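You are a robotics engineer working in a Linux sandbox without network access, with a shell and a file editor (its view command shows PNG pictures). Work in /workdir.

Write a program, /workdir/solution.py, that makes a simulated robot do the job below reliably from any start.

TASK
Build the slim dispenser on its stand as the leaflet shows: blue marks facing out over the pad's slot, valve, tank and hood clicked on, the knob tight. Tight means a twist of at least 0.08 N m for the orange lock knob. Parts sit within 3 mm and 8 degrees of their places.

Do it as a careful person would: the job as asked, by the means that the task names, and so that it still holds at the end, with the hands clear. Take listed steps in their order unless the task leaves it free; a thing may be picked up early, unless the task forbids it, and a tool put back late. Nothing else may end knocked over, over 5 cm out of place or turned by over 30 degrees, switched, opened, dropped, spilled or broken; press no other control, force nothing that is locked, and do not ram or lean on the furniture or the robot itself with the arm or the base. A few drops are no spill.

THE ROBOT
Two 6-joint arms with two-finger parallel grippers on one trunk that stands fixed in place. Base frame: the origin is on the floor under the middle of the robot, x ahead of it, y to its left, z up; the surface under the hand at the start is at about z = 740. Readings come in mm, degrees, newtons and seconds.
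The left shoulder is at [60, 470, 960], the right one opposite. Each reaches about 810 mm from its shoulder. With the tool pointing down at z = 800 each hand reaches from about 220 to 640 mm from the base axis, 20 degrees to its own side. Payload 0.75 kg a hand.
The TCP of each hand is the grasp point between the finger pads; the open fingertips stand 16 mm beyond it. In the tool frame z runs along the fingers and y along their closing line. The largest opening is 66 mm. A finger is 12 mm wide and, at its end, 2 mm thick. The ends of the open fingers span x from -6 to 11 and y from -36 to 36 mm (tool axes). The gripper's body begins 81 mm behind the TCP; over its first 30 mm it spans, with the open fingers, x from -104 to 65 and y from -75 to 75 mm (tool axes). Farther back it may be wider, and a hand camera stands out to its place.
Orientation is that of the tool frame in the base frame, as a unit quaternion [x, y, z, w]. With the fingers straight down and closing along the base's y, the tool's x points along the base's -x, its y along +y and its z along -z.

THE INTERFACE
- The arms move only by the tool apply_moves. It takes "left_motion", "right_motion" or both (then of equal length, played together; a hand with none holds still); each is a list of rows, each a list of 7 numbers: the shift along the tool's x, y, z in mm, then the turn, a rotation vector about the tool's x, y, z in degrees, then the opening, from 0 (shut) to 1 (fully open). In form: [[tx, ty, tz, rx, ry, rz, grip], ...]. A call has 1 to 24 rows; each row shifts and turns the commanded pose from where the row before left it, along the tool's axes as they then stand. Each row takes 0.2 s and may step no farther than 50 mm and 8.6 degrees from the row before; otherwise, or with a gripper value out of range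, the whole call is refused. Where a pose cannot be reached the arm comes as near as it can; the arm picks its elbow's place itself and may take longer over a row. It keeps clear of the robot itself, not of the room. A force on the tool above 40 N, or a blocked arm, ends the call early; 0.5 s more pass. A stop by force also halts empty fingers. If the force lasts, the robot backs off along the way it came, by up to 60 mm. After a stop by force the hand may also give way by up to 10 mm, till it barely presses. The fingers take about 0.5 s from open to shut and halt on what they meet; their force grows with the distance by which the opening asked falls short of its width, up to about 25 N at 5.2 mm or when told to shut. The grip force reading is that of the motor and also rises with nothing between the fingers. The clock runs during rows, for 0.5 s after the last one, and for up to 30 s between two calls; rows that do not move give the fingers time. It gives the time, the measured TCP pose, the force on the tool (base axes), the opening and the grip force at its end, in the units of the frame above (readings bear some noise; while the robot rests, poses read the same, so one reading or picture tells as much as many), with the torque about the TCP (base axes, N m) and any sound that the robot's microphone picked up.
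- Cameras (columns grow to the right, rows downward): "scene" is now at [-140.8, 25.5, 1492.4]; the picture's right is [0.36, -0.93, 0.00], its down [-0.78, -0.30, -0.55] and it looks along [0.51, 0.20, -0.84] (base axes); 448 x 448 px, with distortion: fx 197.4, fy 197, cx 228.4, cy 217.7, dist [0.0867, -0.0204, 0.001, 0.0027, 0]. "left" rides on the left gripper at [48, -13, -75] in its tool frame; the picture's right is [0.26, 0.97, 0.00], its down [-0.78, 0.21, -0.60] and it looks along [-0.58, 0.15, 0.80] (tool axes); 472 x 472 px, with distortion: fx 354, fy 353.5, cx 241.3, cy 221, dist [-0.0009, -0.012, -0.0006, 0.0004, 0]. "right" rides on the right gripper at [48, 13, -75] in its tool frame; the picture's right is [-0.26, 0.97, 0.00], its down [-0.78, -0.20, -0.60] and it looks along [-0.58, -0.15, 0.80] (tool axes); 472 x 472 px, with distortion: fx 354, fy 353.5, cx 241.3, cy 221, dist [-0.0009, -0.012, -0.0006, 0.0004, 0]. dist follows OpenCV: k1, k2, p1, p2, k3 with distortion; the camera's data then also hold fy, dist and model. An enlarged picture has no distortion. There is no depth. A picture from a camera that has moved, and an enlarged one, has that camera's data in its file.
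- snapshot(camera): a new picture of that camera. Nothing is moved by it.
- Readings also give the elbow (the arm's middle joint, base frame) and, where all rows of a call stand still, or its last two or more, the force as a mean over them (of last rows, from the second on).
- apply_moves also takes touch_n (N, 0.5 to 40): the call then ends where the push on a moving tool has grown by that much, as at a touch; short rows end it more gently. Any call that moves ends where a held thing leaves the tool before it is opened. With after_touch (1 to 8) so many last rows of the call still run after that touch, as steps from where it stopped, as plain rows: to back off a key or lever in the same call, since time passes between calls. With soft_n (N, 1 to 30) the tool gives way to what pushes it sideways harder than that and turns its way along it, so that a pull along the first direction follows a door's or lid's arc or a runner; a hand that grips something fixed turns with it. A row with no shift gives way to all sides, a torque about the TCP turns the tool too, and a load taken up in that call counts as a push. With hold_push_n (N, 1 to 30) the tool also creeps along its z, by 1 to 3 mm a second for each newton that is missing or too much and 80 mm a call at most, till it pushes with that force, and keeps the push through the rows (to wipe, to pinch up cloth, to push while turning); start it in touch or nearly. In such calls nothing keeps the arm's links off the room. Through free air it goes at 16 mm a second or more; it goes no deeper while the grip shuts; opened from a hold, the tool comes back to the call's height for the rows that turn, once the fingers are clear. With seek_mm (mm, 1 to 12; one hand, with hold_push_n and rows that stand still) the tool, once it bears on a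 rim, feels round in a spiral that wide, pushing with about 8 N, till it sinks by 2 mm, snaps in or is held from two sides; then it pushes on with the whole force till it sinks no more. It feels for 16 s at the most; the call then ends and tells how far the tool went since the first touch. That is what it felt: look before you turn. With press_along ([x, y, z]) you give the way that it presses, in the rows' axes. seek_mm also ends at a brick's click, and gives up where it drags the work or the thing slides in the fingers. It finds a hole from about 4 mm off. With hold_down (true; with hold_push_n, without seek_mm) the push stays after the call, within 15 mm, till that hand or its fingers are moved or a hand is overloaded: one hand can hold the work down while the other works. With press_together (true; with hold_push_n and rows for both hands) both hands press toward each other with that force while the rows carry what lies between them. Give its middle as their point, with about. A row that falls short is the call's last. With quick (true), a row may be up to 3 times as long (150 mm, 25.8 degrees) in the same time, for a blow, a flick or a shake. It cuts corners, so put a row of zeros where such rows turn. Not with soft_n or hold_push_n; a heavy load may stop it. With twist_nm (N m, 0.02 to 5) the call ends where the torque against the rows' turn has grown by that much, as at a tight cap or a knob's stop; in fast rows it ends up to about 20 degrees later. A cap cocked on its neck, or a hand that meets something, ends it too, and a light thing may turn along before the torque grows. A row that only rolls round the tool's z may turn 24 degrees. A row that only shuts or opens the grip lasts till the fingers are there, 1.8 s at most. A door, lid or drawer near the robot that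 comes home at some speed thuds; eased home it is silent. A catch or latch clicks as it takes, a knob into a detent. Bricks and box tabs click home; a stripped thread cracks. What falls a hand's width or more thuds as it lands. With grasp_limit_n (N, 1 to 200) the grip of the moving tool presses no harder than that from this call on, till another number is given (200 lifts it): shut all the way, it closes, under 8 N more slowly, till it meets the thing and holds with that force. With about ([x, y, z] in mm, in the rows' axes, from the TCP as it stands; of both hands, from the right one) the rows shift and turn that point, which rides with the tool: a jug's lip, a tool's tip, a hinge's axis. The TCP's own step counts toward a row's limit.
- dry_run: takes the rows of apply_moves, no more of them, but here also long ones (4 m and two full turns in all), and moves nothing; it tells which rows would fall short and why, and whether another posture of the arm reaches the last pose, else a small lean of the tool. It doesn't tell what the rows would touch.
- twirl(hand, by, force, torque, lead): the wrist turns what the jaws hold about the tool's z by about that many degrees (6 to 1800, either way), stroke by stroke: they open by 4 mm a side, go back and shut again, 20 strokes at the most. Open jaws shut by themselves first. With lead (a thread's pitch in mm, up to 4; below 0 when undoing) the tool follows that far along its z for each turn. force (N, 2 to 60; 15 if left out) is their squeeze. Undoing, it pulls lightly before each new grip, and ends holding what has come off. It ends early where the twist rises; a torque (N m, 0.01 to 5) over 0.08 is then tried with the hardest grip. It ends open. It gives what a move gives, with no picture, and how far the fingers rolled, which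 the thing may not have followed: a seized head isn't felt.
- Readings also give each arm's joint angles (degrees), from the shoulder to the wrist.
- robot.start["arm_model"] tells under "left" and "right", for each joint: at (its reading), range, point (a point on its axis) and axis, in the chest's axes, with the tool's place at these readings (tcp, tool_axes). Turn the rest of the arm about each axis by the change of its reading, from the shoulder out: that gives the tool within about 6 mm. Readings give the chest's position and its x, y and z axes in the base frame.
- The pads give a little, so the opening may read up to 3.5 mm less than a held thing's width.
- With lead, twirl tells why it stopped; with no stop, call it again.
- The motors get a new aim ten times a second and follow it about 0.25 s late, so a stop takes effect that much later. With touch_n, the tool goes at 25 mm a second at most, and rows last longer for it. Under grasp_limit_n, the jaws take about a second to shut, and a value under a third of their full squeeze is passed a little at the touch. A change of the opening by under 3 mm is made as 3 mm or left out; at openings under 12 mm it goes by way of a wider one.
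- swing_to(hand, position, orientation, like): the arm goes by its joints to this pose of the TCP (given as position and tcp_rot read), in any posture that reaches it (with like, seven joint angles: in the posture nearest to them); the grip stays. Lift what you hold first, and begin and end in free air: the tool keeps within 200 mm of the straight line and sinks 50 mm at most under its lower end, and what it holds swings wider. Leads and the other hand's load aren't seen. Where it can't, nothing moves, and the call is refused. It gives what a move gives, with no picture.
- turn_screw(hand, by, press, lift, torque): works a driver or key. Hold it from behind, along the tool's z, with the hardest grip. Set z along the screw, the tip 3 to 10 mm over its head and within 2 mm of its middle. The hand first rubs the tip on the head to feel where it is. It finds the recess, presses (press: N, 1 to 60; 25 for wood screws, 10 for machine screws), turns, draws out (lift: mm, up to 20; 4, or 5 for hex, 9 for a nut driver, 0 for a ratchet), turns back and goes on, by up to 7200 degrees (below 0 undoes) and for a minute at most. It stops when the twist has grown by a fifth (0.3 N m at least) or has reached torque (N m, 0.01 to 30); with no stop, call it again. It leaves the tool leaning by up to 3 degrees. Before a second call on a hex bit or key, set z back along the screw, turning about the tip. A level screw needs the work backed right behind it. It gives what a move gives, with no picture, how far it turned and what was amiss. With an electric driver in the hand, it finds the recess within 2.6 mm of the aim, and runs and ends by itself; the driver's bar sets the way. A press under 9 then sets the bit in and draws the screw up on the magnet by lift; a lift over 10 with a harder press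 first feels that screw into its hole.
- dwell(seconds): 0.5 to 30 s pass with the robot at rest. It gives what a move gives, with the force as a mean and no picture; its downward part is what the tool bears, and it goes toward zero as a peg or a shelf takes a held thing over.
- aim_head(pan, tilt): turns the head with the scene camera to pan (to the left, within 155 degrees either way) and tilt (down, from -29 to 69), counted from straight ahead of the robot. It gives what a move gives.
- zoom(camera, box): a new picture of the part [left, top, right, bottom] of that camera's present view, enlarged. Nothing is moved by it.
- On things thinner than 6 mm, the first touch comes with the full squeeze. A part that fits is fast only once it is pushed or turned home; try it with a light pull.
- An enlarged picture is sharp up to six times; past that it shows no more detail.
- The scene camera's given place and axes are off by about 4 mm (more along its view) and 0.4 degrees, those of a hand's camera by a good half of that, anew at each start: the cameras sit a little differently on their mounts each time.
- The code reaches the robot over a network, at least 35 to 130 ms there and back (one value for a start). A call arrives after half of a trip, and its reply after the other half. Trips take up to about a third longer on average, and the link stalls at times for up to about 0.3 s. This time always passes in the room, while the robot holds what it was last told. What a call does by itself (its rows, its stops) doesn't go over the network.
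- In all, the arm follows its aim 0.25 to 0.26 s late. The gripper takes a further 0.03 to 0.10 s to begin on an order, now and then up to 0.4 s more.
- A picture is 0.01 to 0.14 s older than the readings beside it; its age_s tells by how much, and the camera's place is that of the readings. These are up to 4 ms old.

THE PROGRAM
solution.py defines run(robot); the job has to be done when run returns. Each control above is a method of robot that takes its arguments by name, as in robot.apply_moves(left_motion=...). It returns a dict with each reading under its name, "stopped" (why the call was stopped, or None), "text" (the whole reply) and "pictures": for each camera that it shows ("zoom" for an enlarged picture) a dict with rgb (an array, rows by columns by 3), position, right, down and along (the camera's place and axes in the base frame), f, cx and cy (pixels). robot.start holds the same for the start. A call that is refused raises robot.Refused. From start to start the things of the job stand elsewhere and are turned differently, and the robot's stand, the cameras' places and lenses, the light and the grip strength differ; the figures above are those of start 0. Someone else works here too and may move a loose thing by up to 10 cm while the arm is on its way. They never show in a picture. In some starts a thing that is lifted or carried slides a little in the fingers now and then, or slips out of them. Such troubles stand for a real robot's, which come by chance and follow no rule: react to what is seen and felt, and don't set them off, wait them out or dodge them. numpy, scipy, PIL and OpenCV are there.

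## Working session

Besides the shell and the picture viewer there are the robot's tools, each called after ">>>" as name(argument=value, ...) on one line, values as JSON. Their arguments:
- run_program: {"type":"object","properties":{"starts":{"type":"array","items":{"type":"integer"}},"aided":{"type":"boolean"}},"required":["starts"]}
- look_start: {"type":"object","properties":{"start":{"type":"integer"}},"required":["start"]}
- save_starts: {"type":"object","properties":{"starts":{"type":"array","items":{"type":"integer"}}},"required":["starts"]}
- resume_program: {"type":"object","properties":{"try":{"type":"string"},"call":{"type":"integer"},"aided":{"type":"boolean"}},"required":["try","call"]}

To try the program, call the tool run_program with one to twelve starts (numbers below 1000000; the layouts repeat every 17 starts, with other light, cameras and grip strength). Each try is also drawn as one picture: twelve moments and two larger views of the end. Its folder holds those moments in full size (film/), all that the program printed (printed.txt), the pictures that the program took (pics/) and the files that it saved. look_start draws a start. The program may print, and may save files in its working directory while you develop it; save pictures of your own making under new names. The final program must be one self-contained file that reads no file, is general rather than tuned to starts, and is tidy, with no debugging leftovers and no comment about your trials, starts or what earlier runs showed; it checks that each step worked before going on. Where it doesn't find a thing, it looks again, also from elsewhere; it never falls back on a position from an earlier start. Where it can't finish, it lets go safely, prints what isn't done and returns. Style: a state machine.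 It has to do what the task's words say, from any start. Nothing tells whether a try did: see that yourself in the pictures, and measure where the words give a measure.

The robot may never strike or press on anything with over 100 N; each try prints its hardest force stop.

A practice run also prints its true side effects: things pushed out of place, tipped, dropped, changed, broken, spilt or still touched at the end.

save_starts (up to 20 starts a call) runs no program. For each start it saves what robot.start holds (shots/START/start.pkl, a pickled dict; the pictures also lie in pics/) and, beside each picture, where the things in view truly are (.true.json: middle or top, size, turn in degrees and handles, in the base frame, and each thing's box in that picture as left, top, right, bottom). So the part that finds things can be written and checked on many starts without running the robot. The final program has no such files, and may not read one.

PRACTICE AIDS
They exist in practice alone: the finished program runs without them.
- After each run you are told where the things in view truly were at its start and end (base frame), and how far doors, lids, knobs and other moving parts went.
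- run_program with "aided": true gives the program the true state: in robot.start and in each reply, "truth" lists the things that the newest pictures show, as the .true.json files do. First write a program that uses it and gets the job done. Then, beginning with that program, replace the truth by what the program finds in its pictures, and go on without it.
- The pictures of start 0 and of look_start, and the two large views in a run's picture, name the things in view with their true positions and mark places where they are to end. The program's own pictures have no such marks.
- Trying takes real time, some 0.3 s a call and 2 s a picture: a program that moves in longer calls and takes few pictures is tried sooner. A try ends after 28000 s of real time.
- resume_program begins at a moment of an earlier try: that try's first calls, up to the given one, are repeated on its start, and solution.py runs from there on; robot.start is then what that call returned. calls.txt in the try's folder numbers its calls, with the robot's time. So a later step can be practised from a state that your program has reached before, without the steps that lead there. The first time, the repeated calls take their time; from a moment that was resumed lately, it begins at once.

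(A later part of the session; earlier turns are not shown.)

View /tmp/m_scene.png

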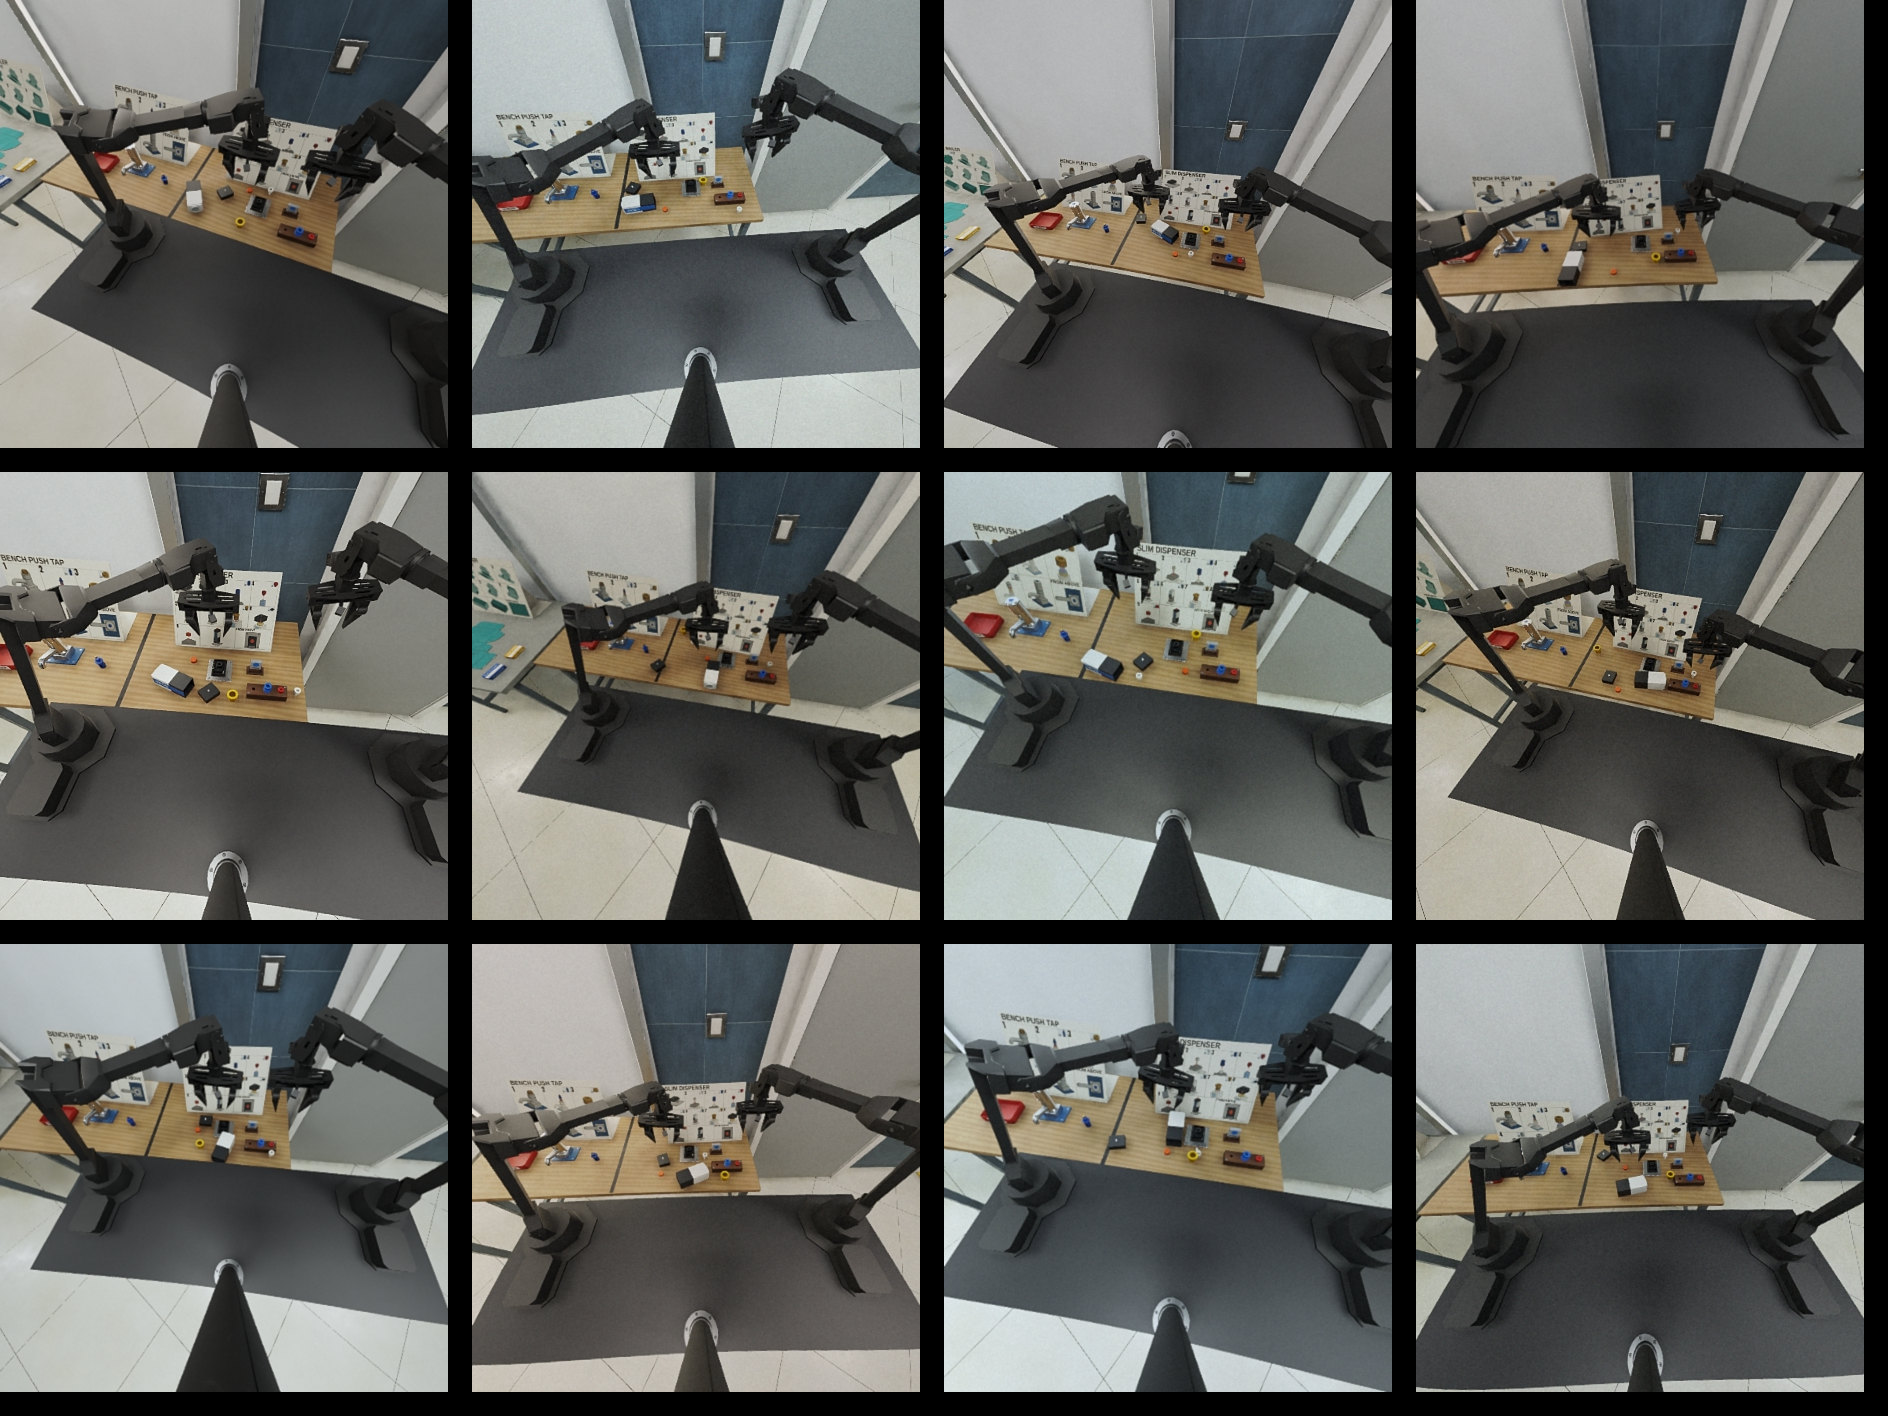

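View /tmp/m_left.png

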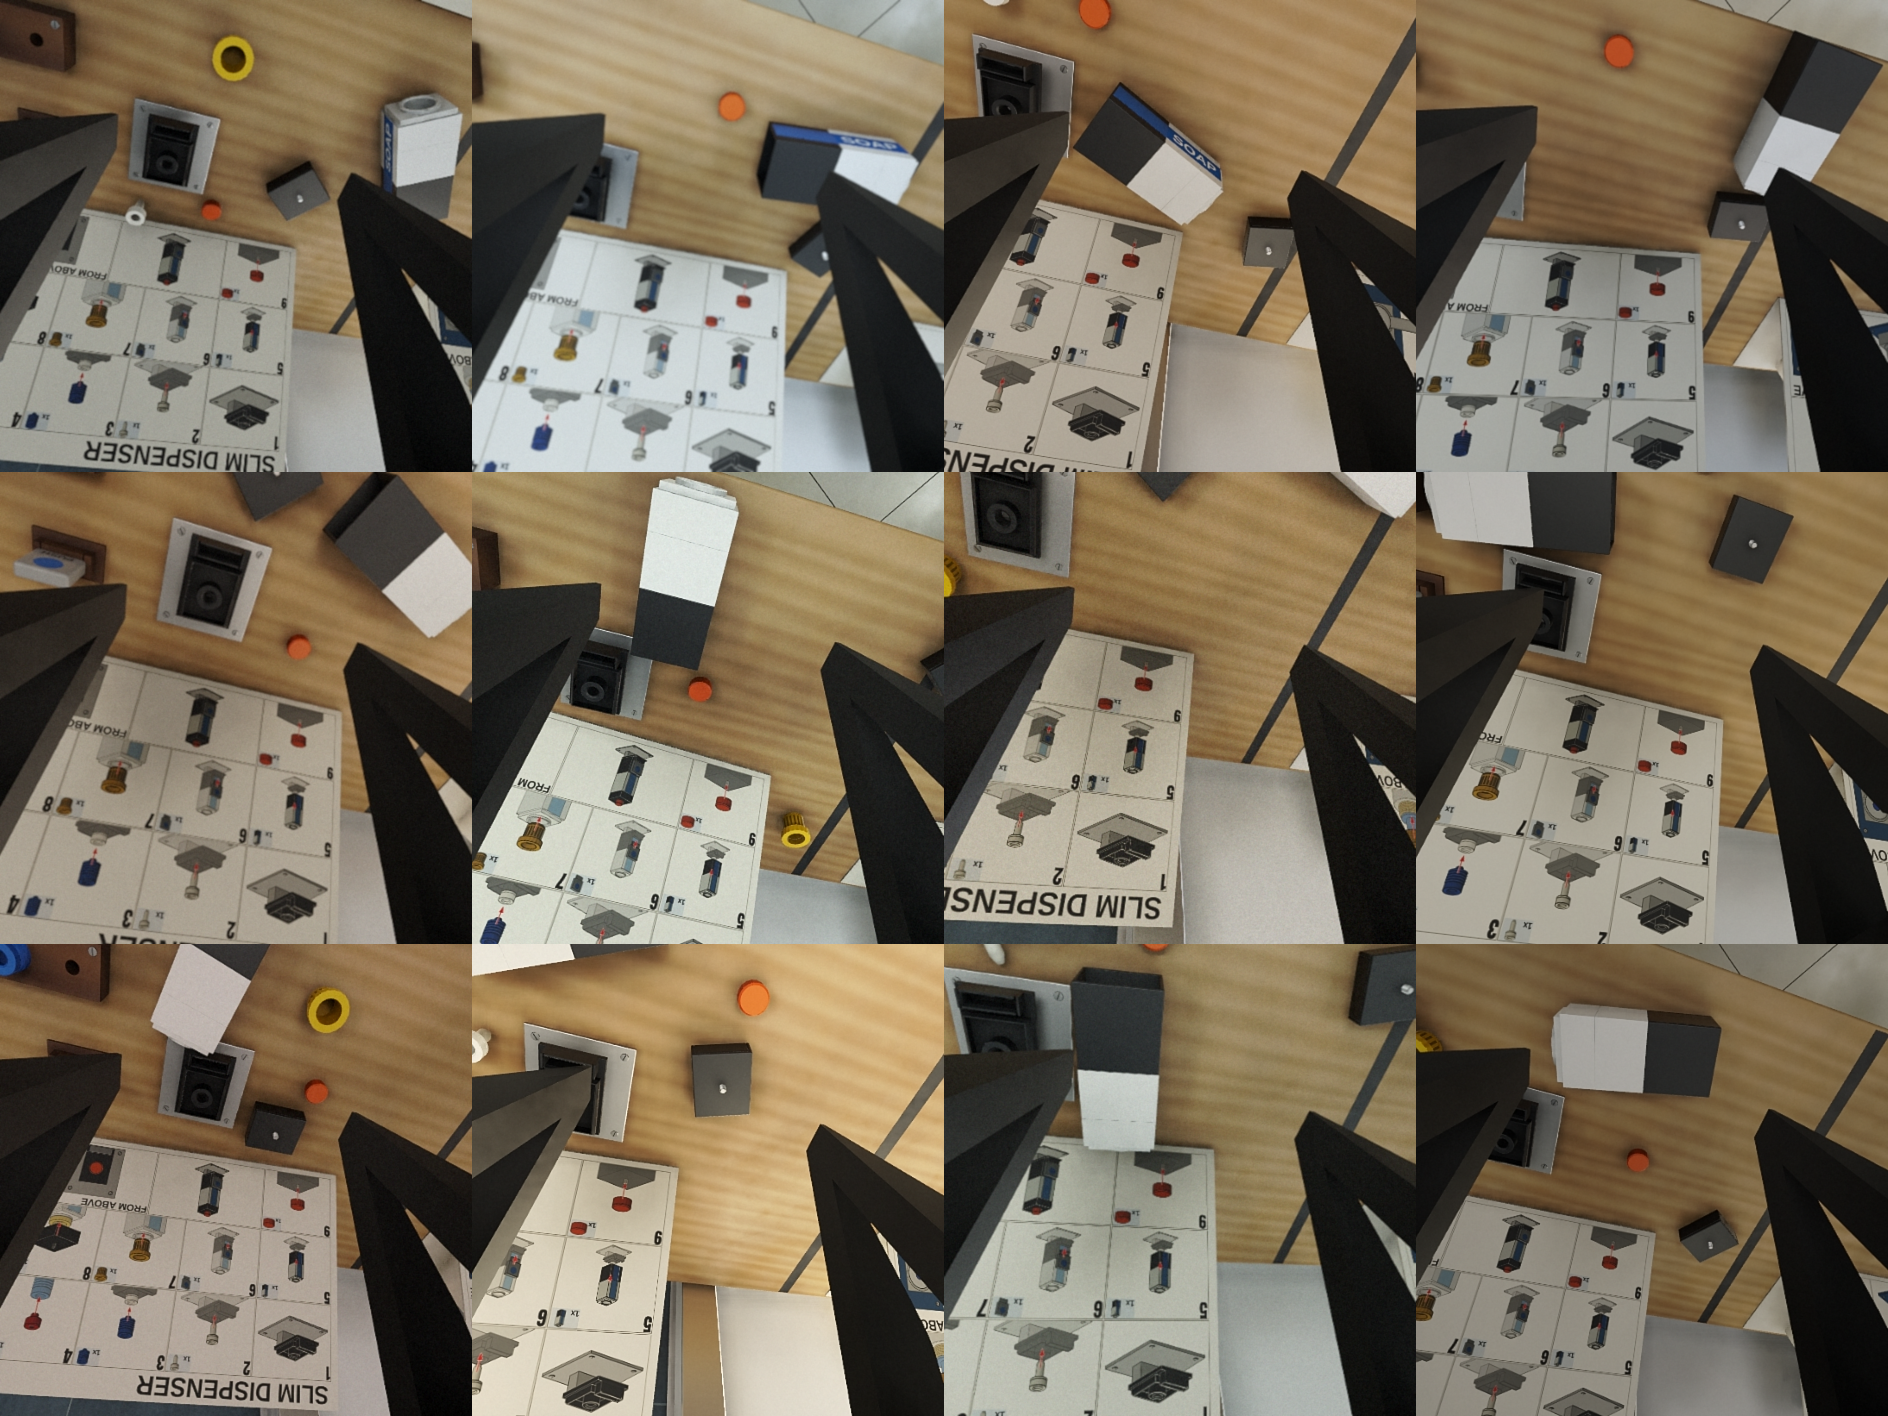

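```bash
cd /workdir; cat > solution.py <<'EOF'
import numpy as np
from scipy.spatial.transform import Rotation as Rot
from PIL import Image
def run(robot):
    def save(r,name,cam='zoom'):
        Image.fromarray(r['pictures'][cam]['rgb']).save(name+'.png')
    r=robot.apply_moves(left_motion=[[0,45,0,0,0,0,1]]*5, right_motion=[[0,-45,0,0,0,0,1]]*5)
    print(r['text']); print(r.keys(), r['pictures'].keys())
    r=robot.aim_head(pan=6,tilt=42)
    print(r['text'])
    r=robot.snapshot(camera='scene'); print(r['text'])
    for i,b in enumerate([[168,150,288,270],[168,150,243,225],[213,150,288,225],[168,195,243,270],[213,195,288,270],[140,230,310,400]]):
        r=robot.zoom(camera='scene',box=b); print(r['text'], {k:v for k,v in r['pictures']['zoom'].items() if k!='rgb'}, r['pictures']['zoom']['rgb'].shape)
    r=robot.apply_moves(left_motion=[[20,-35,0,0,0,0,1]]*6)
    print(r['text'])
    for b in [[0,236,236,472],[118,236,354,472],[236,236,472,472]]:
        r=robot.zoom(camera='left',box=b)
EOF
```

```text
(no output)
```

>>> run_program(starts=[4], aided=true)

```text
start 4: the program ran to its end; ended at 6 s after 13 calls; force stops 0; side effects: none; picture: runs/002_start4/film.png
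truly, at the start (base frame, mm): white nozzle middle [330.0, -211.0, 760.0], turned 49.0 degrees; blue pump middle [325.0, -100.0, 784.0], turned -90.0 degrees; grey push pad middle [435.0, -55.0, 775.0], turned -90.0 degrees; yellow strainer middle [293.0, 27.0, 758.0], turned -18.0 degrees; red valve middle [325.0, -150.0, 776.0], turned -90.0 degrees; dispenser tank body middle [340.0, 264.0, 768.0], turned 67.0 degrees; tank hood middle [306.0, 119.0, 757.0], turned 44.0 degrees; orange lock knob middle [465.0, 206.0, 747.0], turned -160.0 degrees; dispenser leaflet middle [639.0, 90.0, 873.0], turned -90.0 degrees
truly, at the end (base frame, mm): white nozzle middle [330.0, -211.0, 760.0], turned 49.0 degrees; blue pump middle [325.0, -100.0, 784.0], turned -90.0 degrees; grey push pad middle [435.0, -55.0, 775.0], turned -90.0 degrees; yellow strainer middle [293.0, 27.0, 758.0], turned -18.0 degrees; red valve middle [325.0, -150.0, 776.0], turned -90.0 degrees; dispenser tank body middle [340.0, 264.0, 768.0], turned 67.0 degrees; tank hood middle [306.0, 119.0, 757.0], turned 44.0 degrees; orange lock knob middle [465.0, 206.0, 747.0], turned -160.0 degrees
position': array([-122.9,    8.7, 1512.5]), 'right': array([ 0.1037, -0.9946,  0.    ]), 'down': array([-0.6656, -0.0694, -0.743 ]), 'along': array([ 0.739 ,  0.077 , -0.6693]), 'f': 835.1, 'cx': 226.0, 'cy': 252.5, 'age_s': 0.039} (448, 448, 3)
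5.99 times; it has an f, cx and cy of its own {'position': array([-122.9,    8.7, 1512.5]), 'right': array([ 0.1037, -0.9946,  0.    ]), 'down': array([-0.6656, -0.0694, -0.743 ]), 'along': array([ 0.739 ,  0.077 , -0.6692]), 'f': 1333.4, 'cx': 360.4, 'cy': 403.7, 'age_s': 0.029} (448, 448, 3)
6.00 times; it has an f, cx and cy of its own {'position': array([-122.9,    8.7, 1512.5]), 'right': array([ 0.1037, -0.9946,  0.    ]), 'down': array([-0.6656, -0.0694, -0.743 ]), 'along': array([ 0.739 ,  0.077 , -0.6692]), 'f': 1336.2, 'cx': 92.8, 'cy': 404.1, 'age_s': 0.043} (448, 448, 3)
5.99 times; it has an f, cx and cy of its own {'position': array([-122.9,    8.7, 1512.5]), 'right': array([ 0.1037, -0.9946,  0.    ]), 'down': array([-0.6656, -0.0694, -0.743 ]), 'along': array([ 0.739 ,  0.077 , -0.6692]), 'f': 1333.4, 'cx': 360.4, 'cy': 135.9, 'age_s': 0.033} (448, 448, 3)
5.99 times; it has an f, cx and cy of its own {'position': array([-122.9,    8.7, 1512.5]), 'right': array([ 0.1037, -0.9946,  0.    ]), 'down': array([-0.6656, -0.0694, -0.743 ]), 'along': array([ 0.739 ,  0.077 , -0.6692]), 'f': 1333.4, 'cx': 93.0, 'cy': 135.9, 'age_s': 0.037} (448, 448, 3)
2.67 times; it has an f, cx and cy of its own {'position': array([-122.9,    8.7, 1512.5]), 'right': array([ 0.1037, -0.9946,  0.    ]), 'down': array([-0.6656, -0.0694, -0.743 ]), 'along': array([ 0.739 ,  0.077 , -0.6692]), 'f': 593.6, 'cx': 233.3, 'cy': -24.7, 'age_s': 0.017} (448, 448, 3)
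t: 5.2
left_position: [218.4, 114.8, 1042.9]
left_tcp_rot: [0.005, 1.0, 0.008, -0.004]
left_wrist_force: [-1.2, 2.4, -2.1]
left_moment: [-0.04, 0.0, 0.0]
left_grip_width: 66.0
left_finger_force: 0.0
left_joint angles: [65.9, 6.4, 0.0, 85.3, 0.1, 89.4, 65.3]
left_elbow: [97.8, 385.0, 1251.1]
right_position: [357.0, -441.3, 1068.7]
right_tcp_rot: [-0.001, 1.0, -0.002, -0.01]
right_wrist_force: [2.6, 0.7, 1.2]
right_moment: [0.03, 0.02, -0.05]
right_grip_width: 66.0
right_finger_force: 0.0
right_joint angles: [5.6, -10.7, 0.0, 100.2, -0.1, 91.7, 5.4]
right_elbow: [63.1, -470.0, 1266.0]
left joints allow a turn about the tool's z of: [240.0, -110.0]
chest position: [-0.0, -0.2, 960.2]
chest axes: [[1.0, 0.0, 0.0], [0.0, 1.0, 0.0], [0.0, 0.0, 1.0]]
head pan, tilt: [5.9, 42.0]
```

```bash
cd /workdir; ls runs/* runs/*/pics runs/*/film; cat runs/002_start4/calls.txt; head -c 3000 runs/002_start4/printed.txt
```

```text
runs/002_start4:
calls.txt
film
film.png
pics
printed.txt
solution.py

runs/002_start4/film:
00_0s.png
01_0s.png
02_0s.png
03_3s.png
04_3s.png
05_3s.png
06_3s.png
07_3s.png
08_3s.png
09_6s.png
10_6s.png
11_6s.png

runs/002_start4/pics:
000_left.json
000_left.png
000_right.json
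000_right.png
000_scene.json
000_scene.png
003_scene.json
003_scene.png
004_zoom.json
004_zoom.png
005_zoom.json
005_zoom.png
006_zoom.json
006_zoom.png
007_zoom.json
007_zoom.png
008_zoom.json
008_zoom.png
009_zoom.json
009_zoom.png
011_zoom.json
011_zoom.png
012_zoom.json
012_zoom.png
013_zoom.json
013_zoom.png
1 1.6 s apply_moves
2 2.8 s aim_head
3 2.9 s snapshot
4 3.0 s zoom
5 3.1 s zoom
6 3.2 s zoom
7 3.3 s zoom
8 3.3 s zoom
9 3.4 s zoom
10 5.2 s apply_moves
11 5.3 s zoom
12 5.4 s zoom
13 5.5 s zoom
t: 1.6
left_position: [339.9, 319.8, 1042.7]
left_tcp_rot: [0.001, 1.0, 0.005, -0.009]
left_wrist_force: [2.3, -1.2, 0.4]
left_moment: [0.04, 0.0, 0.03]
left_grip_width: 66.0
left_finger_force: 0.0
left_joint angles: [28.2, -7.0, 0.0, 101.4, 0.0, 86.8, 28.1]
left_elbow: [79.9, 459.1, 1265.0]
right_position: [357.3, -440.9, 1068.9]
right_tcp_rot: [0.0, 1.0, -0.002, -0.01]
right_wrist_force: [2.5, -0.2, 0.7]
right_moment: [0.06, 0.04, -0.01]
right_grip_width: 66.0
right_finger_force: 0.1
right_joint angles: [5.7, -10.6, 0.0, 100.2, -0.1, 91.8, 5.6]
right_elbow: [63.1, -470.0, 1266.0]
left joints allow a turn about the tool's z of: [200.0, -140.0]
right joints allow a turn about the tool's z of: [170.0, -180.0]
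chest position: [-0.0, -0.2, 960.2]
chest axes: [[1.0, 0.0, 0.0], [0.0, 1.0, 0.0], [0.0, 0.0, 1.0]]
head pan, tilt: [4.8, 58.0]
dict_keys(['stopped', 'text', 't', 'left_position', 'left_tcp_rot', 'left_wrist_force', 'left_moment', 'left_grip_width', 'left_finger_force', 'left_joint angles', 'left_elbow', 'right_position', 'right_tcp_rot', 'right_wrist_force', 'right_moment', 'right_grip_width', 'right_finger_force', 'right_joint angles', 'right_elbow', "left joints allow a turn about the tool's z of", "right joints allow a turn about the tool's z of", 'chest position', 'chest axes', 'head pan, tilt', 'truth', 'pictures']) dict_keys([])
t: 2.8
left_position: [338.6, 320.4, 1041.9]
left_tcp_rot: [0.003, 1.0, 0.005, -0.009]
left_wrist_force: [2.2, -1.4, 0.9]
left_moment: [0.03, -0.02, 0.02]
left_grip_width: 66.0
left_finger_force: 0.0
left_joint angles: [28.2, -7.2, 0.0, 101.7, 0.0, 86.8, 27.9]
left_elbow: [79.1, 459.9, 1265.1]
right_position: [357.2, -441.2, 1068.8]
right_tcp_rot: [-0.001, 1.0, -0.002, -0.01]
right_wrist_force: [2.3, 1.2, 1.1]
right_moment: [-0.03, 0.02, -0.04]
right_grip_width: 66.0
right_finger_force: 0.1
right_joint angles: [5.6, -10.7, 0.0, 100.2, -0.1, 91.7, 5.4]
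right_elbow: [63.1, -470.0, 1266.0]
chest position: [-0.0, -0.2, 960.2]
chest axes: [[1.0, 0.0, 0.0], [0.0, 1.0, 0.0], [0.0, 0.0, 1.0]]
head pan, tilt: [5.9, 42.0]
taken
3.75 times; it has an f, cx and cy of its own {'position': array([-122.9,    8.7, 1512.5]), 'right': array([ 0.1037, -0.9946,  0.    ]), 'down': array([-0.6656, -0.0694, -0.743 ]), 'along': array([ 0.739 ,  0.077 , -0.6693]), 'f': 835.1, 'cx': 226.0, 'cy': 252.5, 'age_s': 0.039} (448, 448, 3)
5.99 times; it has an f, cx and cy of its own {'position': array([-122.9,    8.7, 1512.5]), 'right': array([ 0.1037, -0.9946,  0.    ]), 'down': array([-0.6656, -0.0694, -0.743 ]), 'along': array([ 0.739 ,  0.077 , -0.6692]), 'f': 1333.4, 'cx': 360.4, 'cy': 403.7, 'age_s': 0.029} (448, 448, 3)
6.00 times; it has an f, cx and cy of its own {'position': array([-122.9,    8.7, 1512.5]), 'right': array([ 0.1037, -0.9946,  0.    ]), 'down': array([-0.6656, -0.0694, -0.743 ]), 'along': array([ 0.739 ,  0.077 , -0.6692]), 'f': 1336.2, 'cx': 92.8, 'cy': 404.1, 'age_s': 0.043} (448, 448, 3)
5.99 times; it has an f, cx
```

View /workdir/runs/002_start4/film.png

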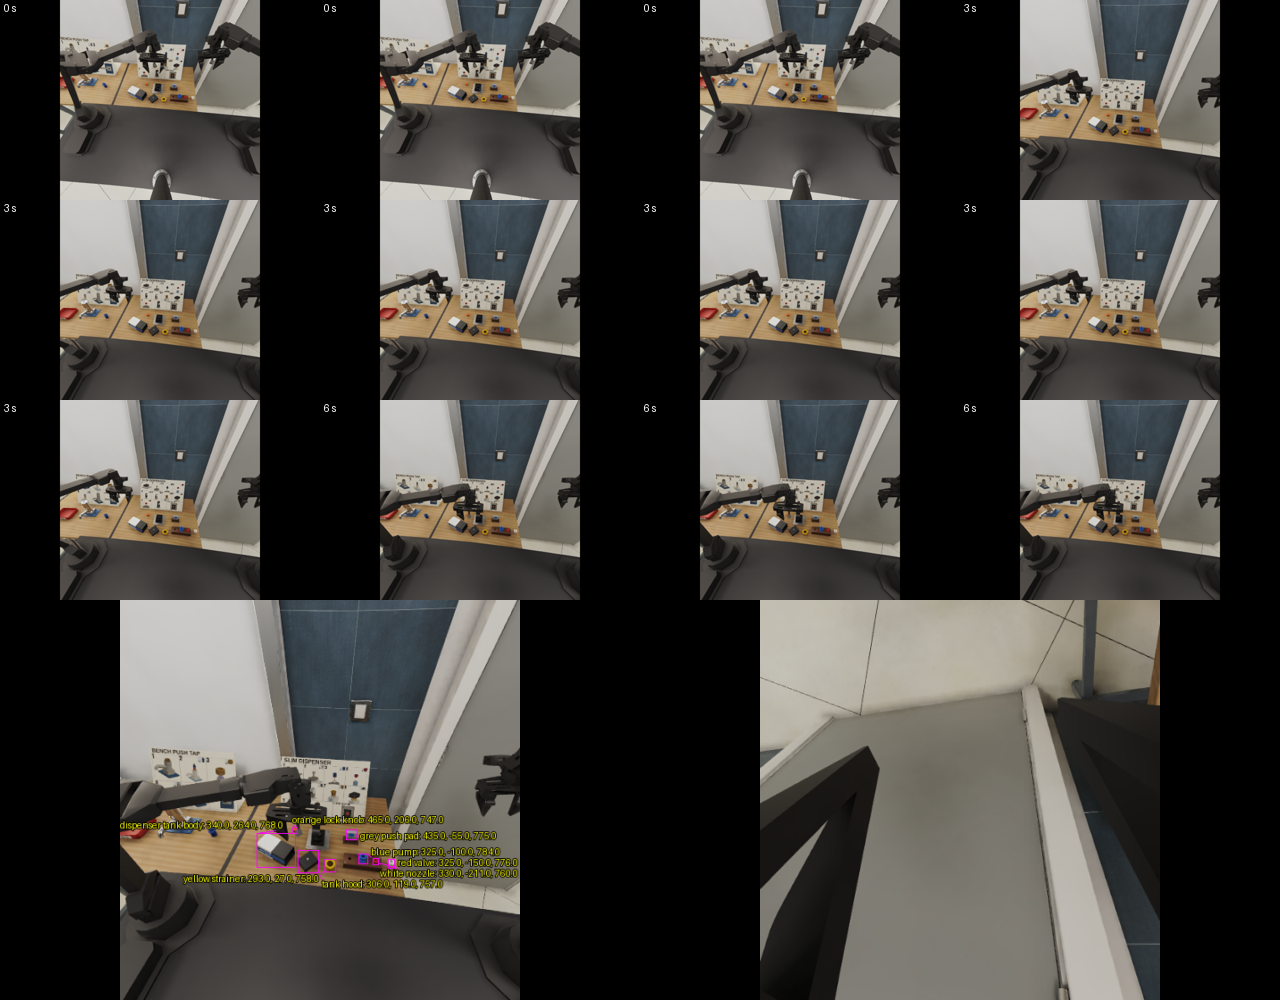

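```bash
cd /workdir; cat > mont.py <<'EOF'
import sys
from PIL import Image
def mont(files,out,cols=3,rot=0,scale=1):
    ims=[Image.open(f).convert('RGB').rotate(rot,expand=True) for f in files]
    ims=[i.resize((int(i.width*scale),int(i.height*scale)),Image.LANCZOS) for i in ims]
    w=max(i.width for i in ims);h=max(i.height for i in ims)
    W=Image.new('RGB',(w*min(cols,len(ims)),h*((len(ims)+cols-1)//cols)))
    for k,i in enumerate(ims): W.paste(i,((k%cols)*w,(k//cols)*h))
    W.save(out)
if __name__=='__main__':
    a=sys.argv[1:]
    mont(a[4:],a[0],int(a[1]),int(a[2]),float(a[3]))
EOF
python3 mont.py /tmp/a.png 3 0 1.2 runs/002_start4/pics/00[4-9]_zoom.png; python3 mont.py /tmp/b.png 3 180 1.2 runs/002_start4/pics/01[321]_zoom.png
```

```text
(no output)
```

View /tmp/a.png

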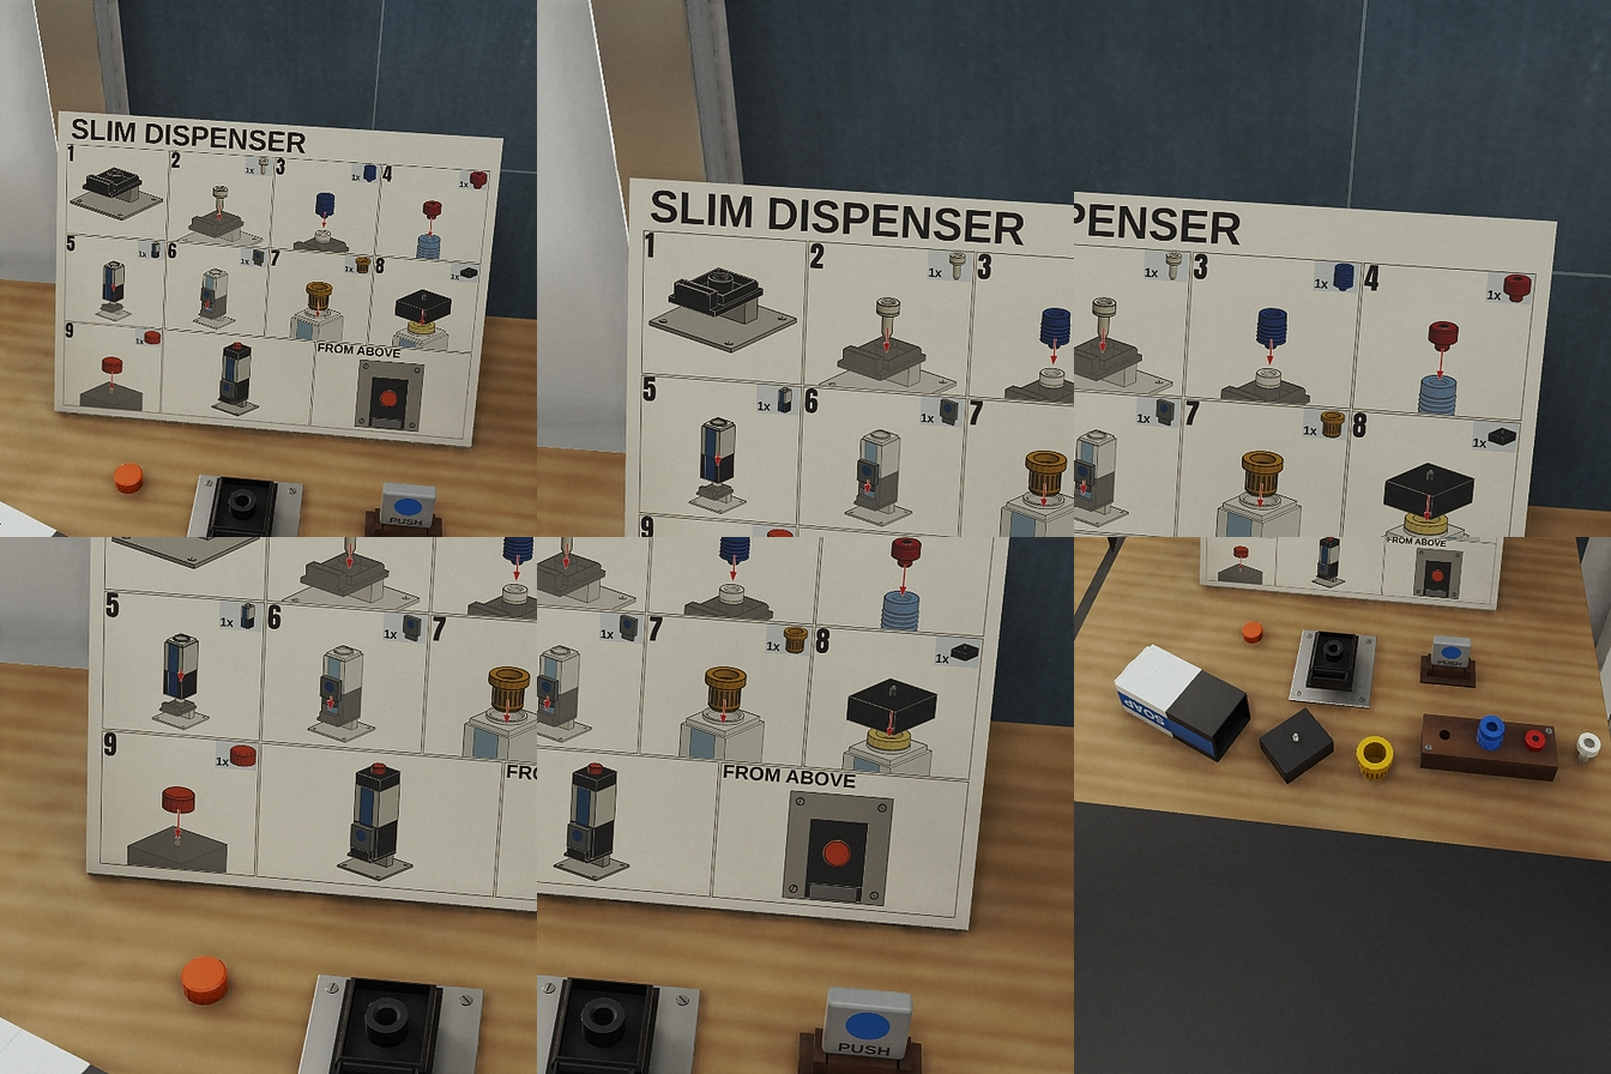

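```bash
cd /workdir
cat > lib0.py <<'EOF'
import numpy as np, pickle
from scipy.spatial.transform import Rotation as Rot
DOWN=np.diag([-1.,1,-1])
def Rz(a): return Rot.from_euler('z',a,degrees=True).as_matrix()
def Ry(a): return Rot.from_euler('y',a,degrees=True).as_matrix()
def Rx(a): return Rot.from_euler('x',a,degrees=True).as_matrix()
class Bot:
    def __init__(s,robot):
        s.r=robot; s.last=robot.start; s.cmd={}; s.grip={}; s.log=[]
        for h in('left','right'):
            s.cmd[h]=s.pose(h); s.grip[h]=min(1,s.last[h+'_grip_width']/65.9)
    def pose(s,h):
        return np.array(s.last[h+'_position'],float),Rot.from_quat(s.last[h+'_tcp_rot']).as_matrix()
    def rows(s,h,p,R,g,step,astep):
        p0,R0=s.cmd[h]
        rv=Rot.from_matrix(R0.T@R).as_rotvec(degrees=True)
        n=int(max(1,np.ceil(np.linalg.norm(p-p0)/step),np.ceil(np.linalg.norm(rv)/astep)))
        out=[];Rc=R0
        for i in range(n):
            out.append([*map(float,Rc.T@((p-p0)/n)),*map(float,rv/n),g]); Rc=Rc@Rot.from_rotvec(rv/n,degrees=True).as_matrix()
        return out
    def go(s,h,p=None,R=None,g=None,step=40,astep=8,hold=0,**kw):
        p=s.cmd[h][0] if p is None else np.array(p,float); R=s.cmd[h][1] if R is None else R
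        g=s.grip[h] if g is None else g
        rows=s.rows(h,p,R,g,step,astep)+[[0,0,0,0,0,0,g]]*hold
        for i in range(0,len(rows),24):
            s.last=s.r.apply_moves(**{h+'_motion':rows[i:i+24]},**kw)
            if s.last['stopped']: print('STOP',s.last['stopped']); break
        s.cmd[h]=(p,R); s.grip[h]=g
        q,Q=s.pose(h)
        print(h,'cmd',p.round(1),'err',(q-p).round(1),Rot.from_matrix(Q@R.T).as_rotvec(degrees=True).round(1),'F',s.last[h+'_wrist_force'],'w',s.last[h+'_grip_width'])
        return s.last
    def look(s,h,target,dist,yaw,pitch=0,**kw):
        """camera axis on target"""
        R=Rz(yaw)@Ry(pitch)@DOWN
        sg=-1 if h=='left' else 1
        c=np.array([48,13*sg,-75.]); d=np.array([-0.58,-0.15*sg,0.8])
        d=d+np.array([0.78,0,0.6])*0.32; d/=np.linalg.norm(d)
        p=np.array(target)-R@(c+d*dist)
        return s.go(h,p,R,**kw)
    def pix(s,pic,P):
        d=np.array(P)-pic['position']; z=d@pic['along']
        return np.array([pic['cx']+pic['f']*(d@pic['right'])/z,pic['cy']+pic['f']*(d@pic['down'])/z]),z
    def snap(s,cam):
        r=s.r.snapshot(camera=cam); return r['pictures'][cam]
    def zoom_at(s,cam,pic,P,size):
        uv,z=s.pix(pic,P); n=pic['rgb'].shape[0]
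        hw=min(n/2,max(n/12,pic['f']*size/z/2))
        uv=np.clip(uv,hw,n-hw)
        return s.r.zoom(camera=cam,box=[int(round(v)) for v in (uv[0]-hw,uv[1]-hw,uv[0]+hw,uv[1]+hw)])['pictures']['zoom']
EOF
cat > ex1.py <<'EOF'
def run(robot):
    b=Bot(robot)
    print(robot.start['truth'])
    b.go('right',[330,-420,1060],DOWN)
    S=np.array([435,75,780.])
    for yaw,pitch,dist in [(0,0,190),(0,20,190),(-45,-25,200),(-90,-30,200)]:
        b.look('left',S,dist,yaw,pitch,hold=2)
        pic=b.snap('left'); b.zoom_at('left',pic,S,150)
    b.go('left',[330,200,1000],DOWN)
    T=np.array([340,264,770.])
    for yaw,pitch,dist in [(0,0,260),(-60,-20,240),(67,-20,240)]:
        b.look('left',T,dist,yaw,pitch,hold=2)
        pic=b.snap('left'); b.zoom_at('left',pic,T,190)
    b.go('left',[330,400,1060],DOWN)
    for P,sz in [((435,-55,775),100),((325,-125,780),110),((330,-211,760),70)]:
        for yaw,pitch,dist in [(0,0,190),(45,-25,190)]:
            b.look('right',P,dist,yaw,pitch,hold=2)
            pic=b.snap('right'); b.zoom_at('right',pic,P,sz)
EOF
cat lib0.py ex1.py > solution.py
```

```text
(no output)
```

>>> run_program(starts=[4], aided=true)

```text
start 4: the program ran to its end; ended at 41 s after 42 calls; force stops 0; side effects: none; picture: runs/003_start4/film.png
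truly, at the start (base frame, mm): white nozzle middle [330.0, -211.0, 760.0], turned 49.0 degrees; blue pump middle [325.0, -100.0, 784.0], turned -90.0 degrees; grey push pad middle [435.0, -55.0, 775.0], turned -90.0 degrees; yellow strainer middle [293.0, 27.0, 758.0], turned -18.0 degrees; red valve middle [325.0, -150.0, 776.0], turned -90.0 degrees; dispenser tank body middle [340.0, 264.0, 768.0], turned 67.0 degrees; tank hood middle [306.0, 119.0, 757.0], turned 44.0 degrees; orange lock knob middle [465.0, 206.0, 747.0], turned -160.0 degrees; dispenser leaflet middle [639.0, 90.0, 873.0], turned -90.0 degrees
truly, at the end (base frame, mm): white nozzle middle [330.0, -211.0, 760.0], turned 49.0 degrees; blue pump middle [325.0, -100.0, 784.0], turned -90.0 degrees; grey push pad middle [435.0, -55.0, 775.0], turned -90.0 degrees; yellow strainer middle [293.0, 27.0, 758.0], turned -18.0 degrees; red valve middle [325.0, -150.0, 776.0], turned -90.0 degrees; dispenser tank body middle [340.0, 264.0, 768.0], turned 67.0 degrees; tank hood middle [306.0, 119.0, 757.0], turned 44.0 degrees; orange lock knob middle [465.0, 206.0, 747.0], turned -160.0 degrees; blue cartridge middle [400.0, 570.0, 772.0], turned -90.0 degrees; chrome push cap middle [440.0, 740.0, 861.0], turned -90.0 degrees
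 775.0], 'size': [46.0, 14.0, 63.0], 'yaw': -90.0, 'tilt': 0, 'foot_top_z': [744.0, 807.0]}, {'name': 'yellow strainer', 'centre': [293.0, 27.0, 758.0], 'size': [41.0, 41.0, 37.0], 'yaw': -18.0, 'tilt': 0, 'foot_top_z': [740.0, 777.0]}, {'name': 'red valve', 'centre': [325.0, -150.0, 776.0], 'size': [22.0, 22.0, 19.0], 'yaw': -90.0, 'tilt': 0, 'foot_top_z': [766.0, 785.0]}, {'name': 'dispenser tank body', 'centre': [340.0, 264.0, 768.0], 'size': [56.0, 66.0, 152.0], 'yaw': 67.0, 'tilt': 90, 'foot_top_z': [740.0, 796.0]}, {'name': 'tank hood', 'centre': [306.0, 119.0, 757.0], 'size': [56.0, 66.0, 34.0], 'yaw': 44.0, 'tilt': 0, 'foot_top_z': [740.0, 774.0]}, {'name': 'orange lock knob', 'centre': [465.0, 206.0, 747.0], 'size': [27.0, 27.0, 14.0], 'yaw': -160.0, 'tilt': 0, 'foot_top_z': [740.0, 754.0]}, {'name': 'dispenser leaflet', 'centre': [639.0, 90.0, 873.0], 'size': [420.0, 193.0, 265.0], 'yaw': -90.0, 'tilt': 0, 'foot_top_z': [740.0, 1005.0]}]
right cmd [ 330. -420. 1060.] err [ 0.5  1.4 -0.4] [0.3 0.3 0. ] F [1.5, 0.9, 1.1] w 66.0
left cmd [423.6  61.  883.4] err [-2.4  1.6  2.8] [ 0.2  0.3 -0.1] F [-2.6, 3.0, -0.1] w 66.0
left cmd [459.6  61.  881.1] err [-12.5  -0.1   2.6] [ 0.2 -7.6  0.2] F [-1.0, 1.9, 0.6] w 66.0
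left cmd [381.1 107.2 876.1] err [-10.8   0.8 -13.4] [ 0.4 -7.2  0.2] F [2.2, -2.4, -0.3] w 66.0
left cmd [419.6 144.  870.4] err [-14.1  -0.8  -2.5] [-0.6 -7.3  0.2] F [-1.7, 1.9, 0.9] w 66.0
left cmd [ 330.  200. 1000.] err [-28.3   3.2 -24.3] [ 0.3 -7.2 -0.3] F [0.9, 0.3, -2.6] w 66.0
left cmd [306.7 240.1 939.2] err [-20.9  -1.5 -20.7] [-0.2 -7.5  0.1] F [0.7, -2.5, -0.6] w 66.0
left cmd [283.3 320.  902.1] err [-15.   -3.8 -22. ] [-0.8 -7.8 -0.1] F [1.1, -1.6, 0.1] w 66.0
left cmd [329.4 185.  902.1] err [-17.4   0.5 -13.9] [-0.2 -8.  -0.4] F [-1.5, 2.9, -0.3] w 66.0
left cmd [ 330.  400. 1060.] err [-38.2  -0.3 -23.6] [-0.7 -7.1  0.3] F [-0.7, -0.3, -1.3] w 66.0
right cmd [423.6 -41.  878.4] err [ 1.3 -1.4  0.6] [-0.3  0.3  0.3] F [-3.4, -4.1, -0.3] w 66.0
right cmd [386.9 -83.4 863.9] err [-1.9  1.1 -8.4] [-0.9  0.8  0. ] F [3.2, 2.8, -0.5] w 66.0
right cmd [ 313.6 -111.   883.4] err [ 1.3 -3.6 -5.4] [-1.   0.2 -0.1] F [-0.5, -0.9, -1.2] w 66.0
right cmd [ 276.9 -153.4  868.9] err [ 4.1 -1.6 -1.9] [-0.5  0.1 -0.7] F [1.7, 2.5, -0.9] w 66.0
right cmd [ 318.6 -197.   863.4] err [-1.6 -0.6  0.4] [-0.2 -0.3  0.6] F [-1.0, -1.6, 0.3] w 66.0
right cmd [ 281.9 -239.4  848.9] err [-0.3  2.1 -0.3] [-0.1 -0.  -0.1] F [0.7, 1.9, -1.0] w 66.0
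```

```bash
cd /workdir; ls runs/003_start4/pics/*zoom.png | wc -l; Z=($(ls runs/003_start4/pics/*zoom.png)); python3 mont.py /tmp/a.png 2 180 1.5 ${Z[@]:0:4};  python3 mont.py /tmp/b.png 3 180 1.2 ${Z[@]:4:9}
```

```text
13
```

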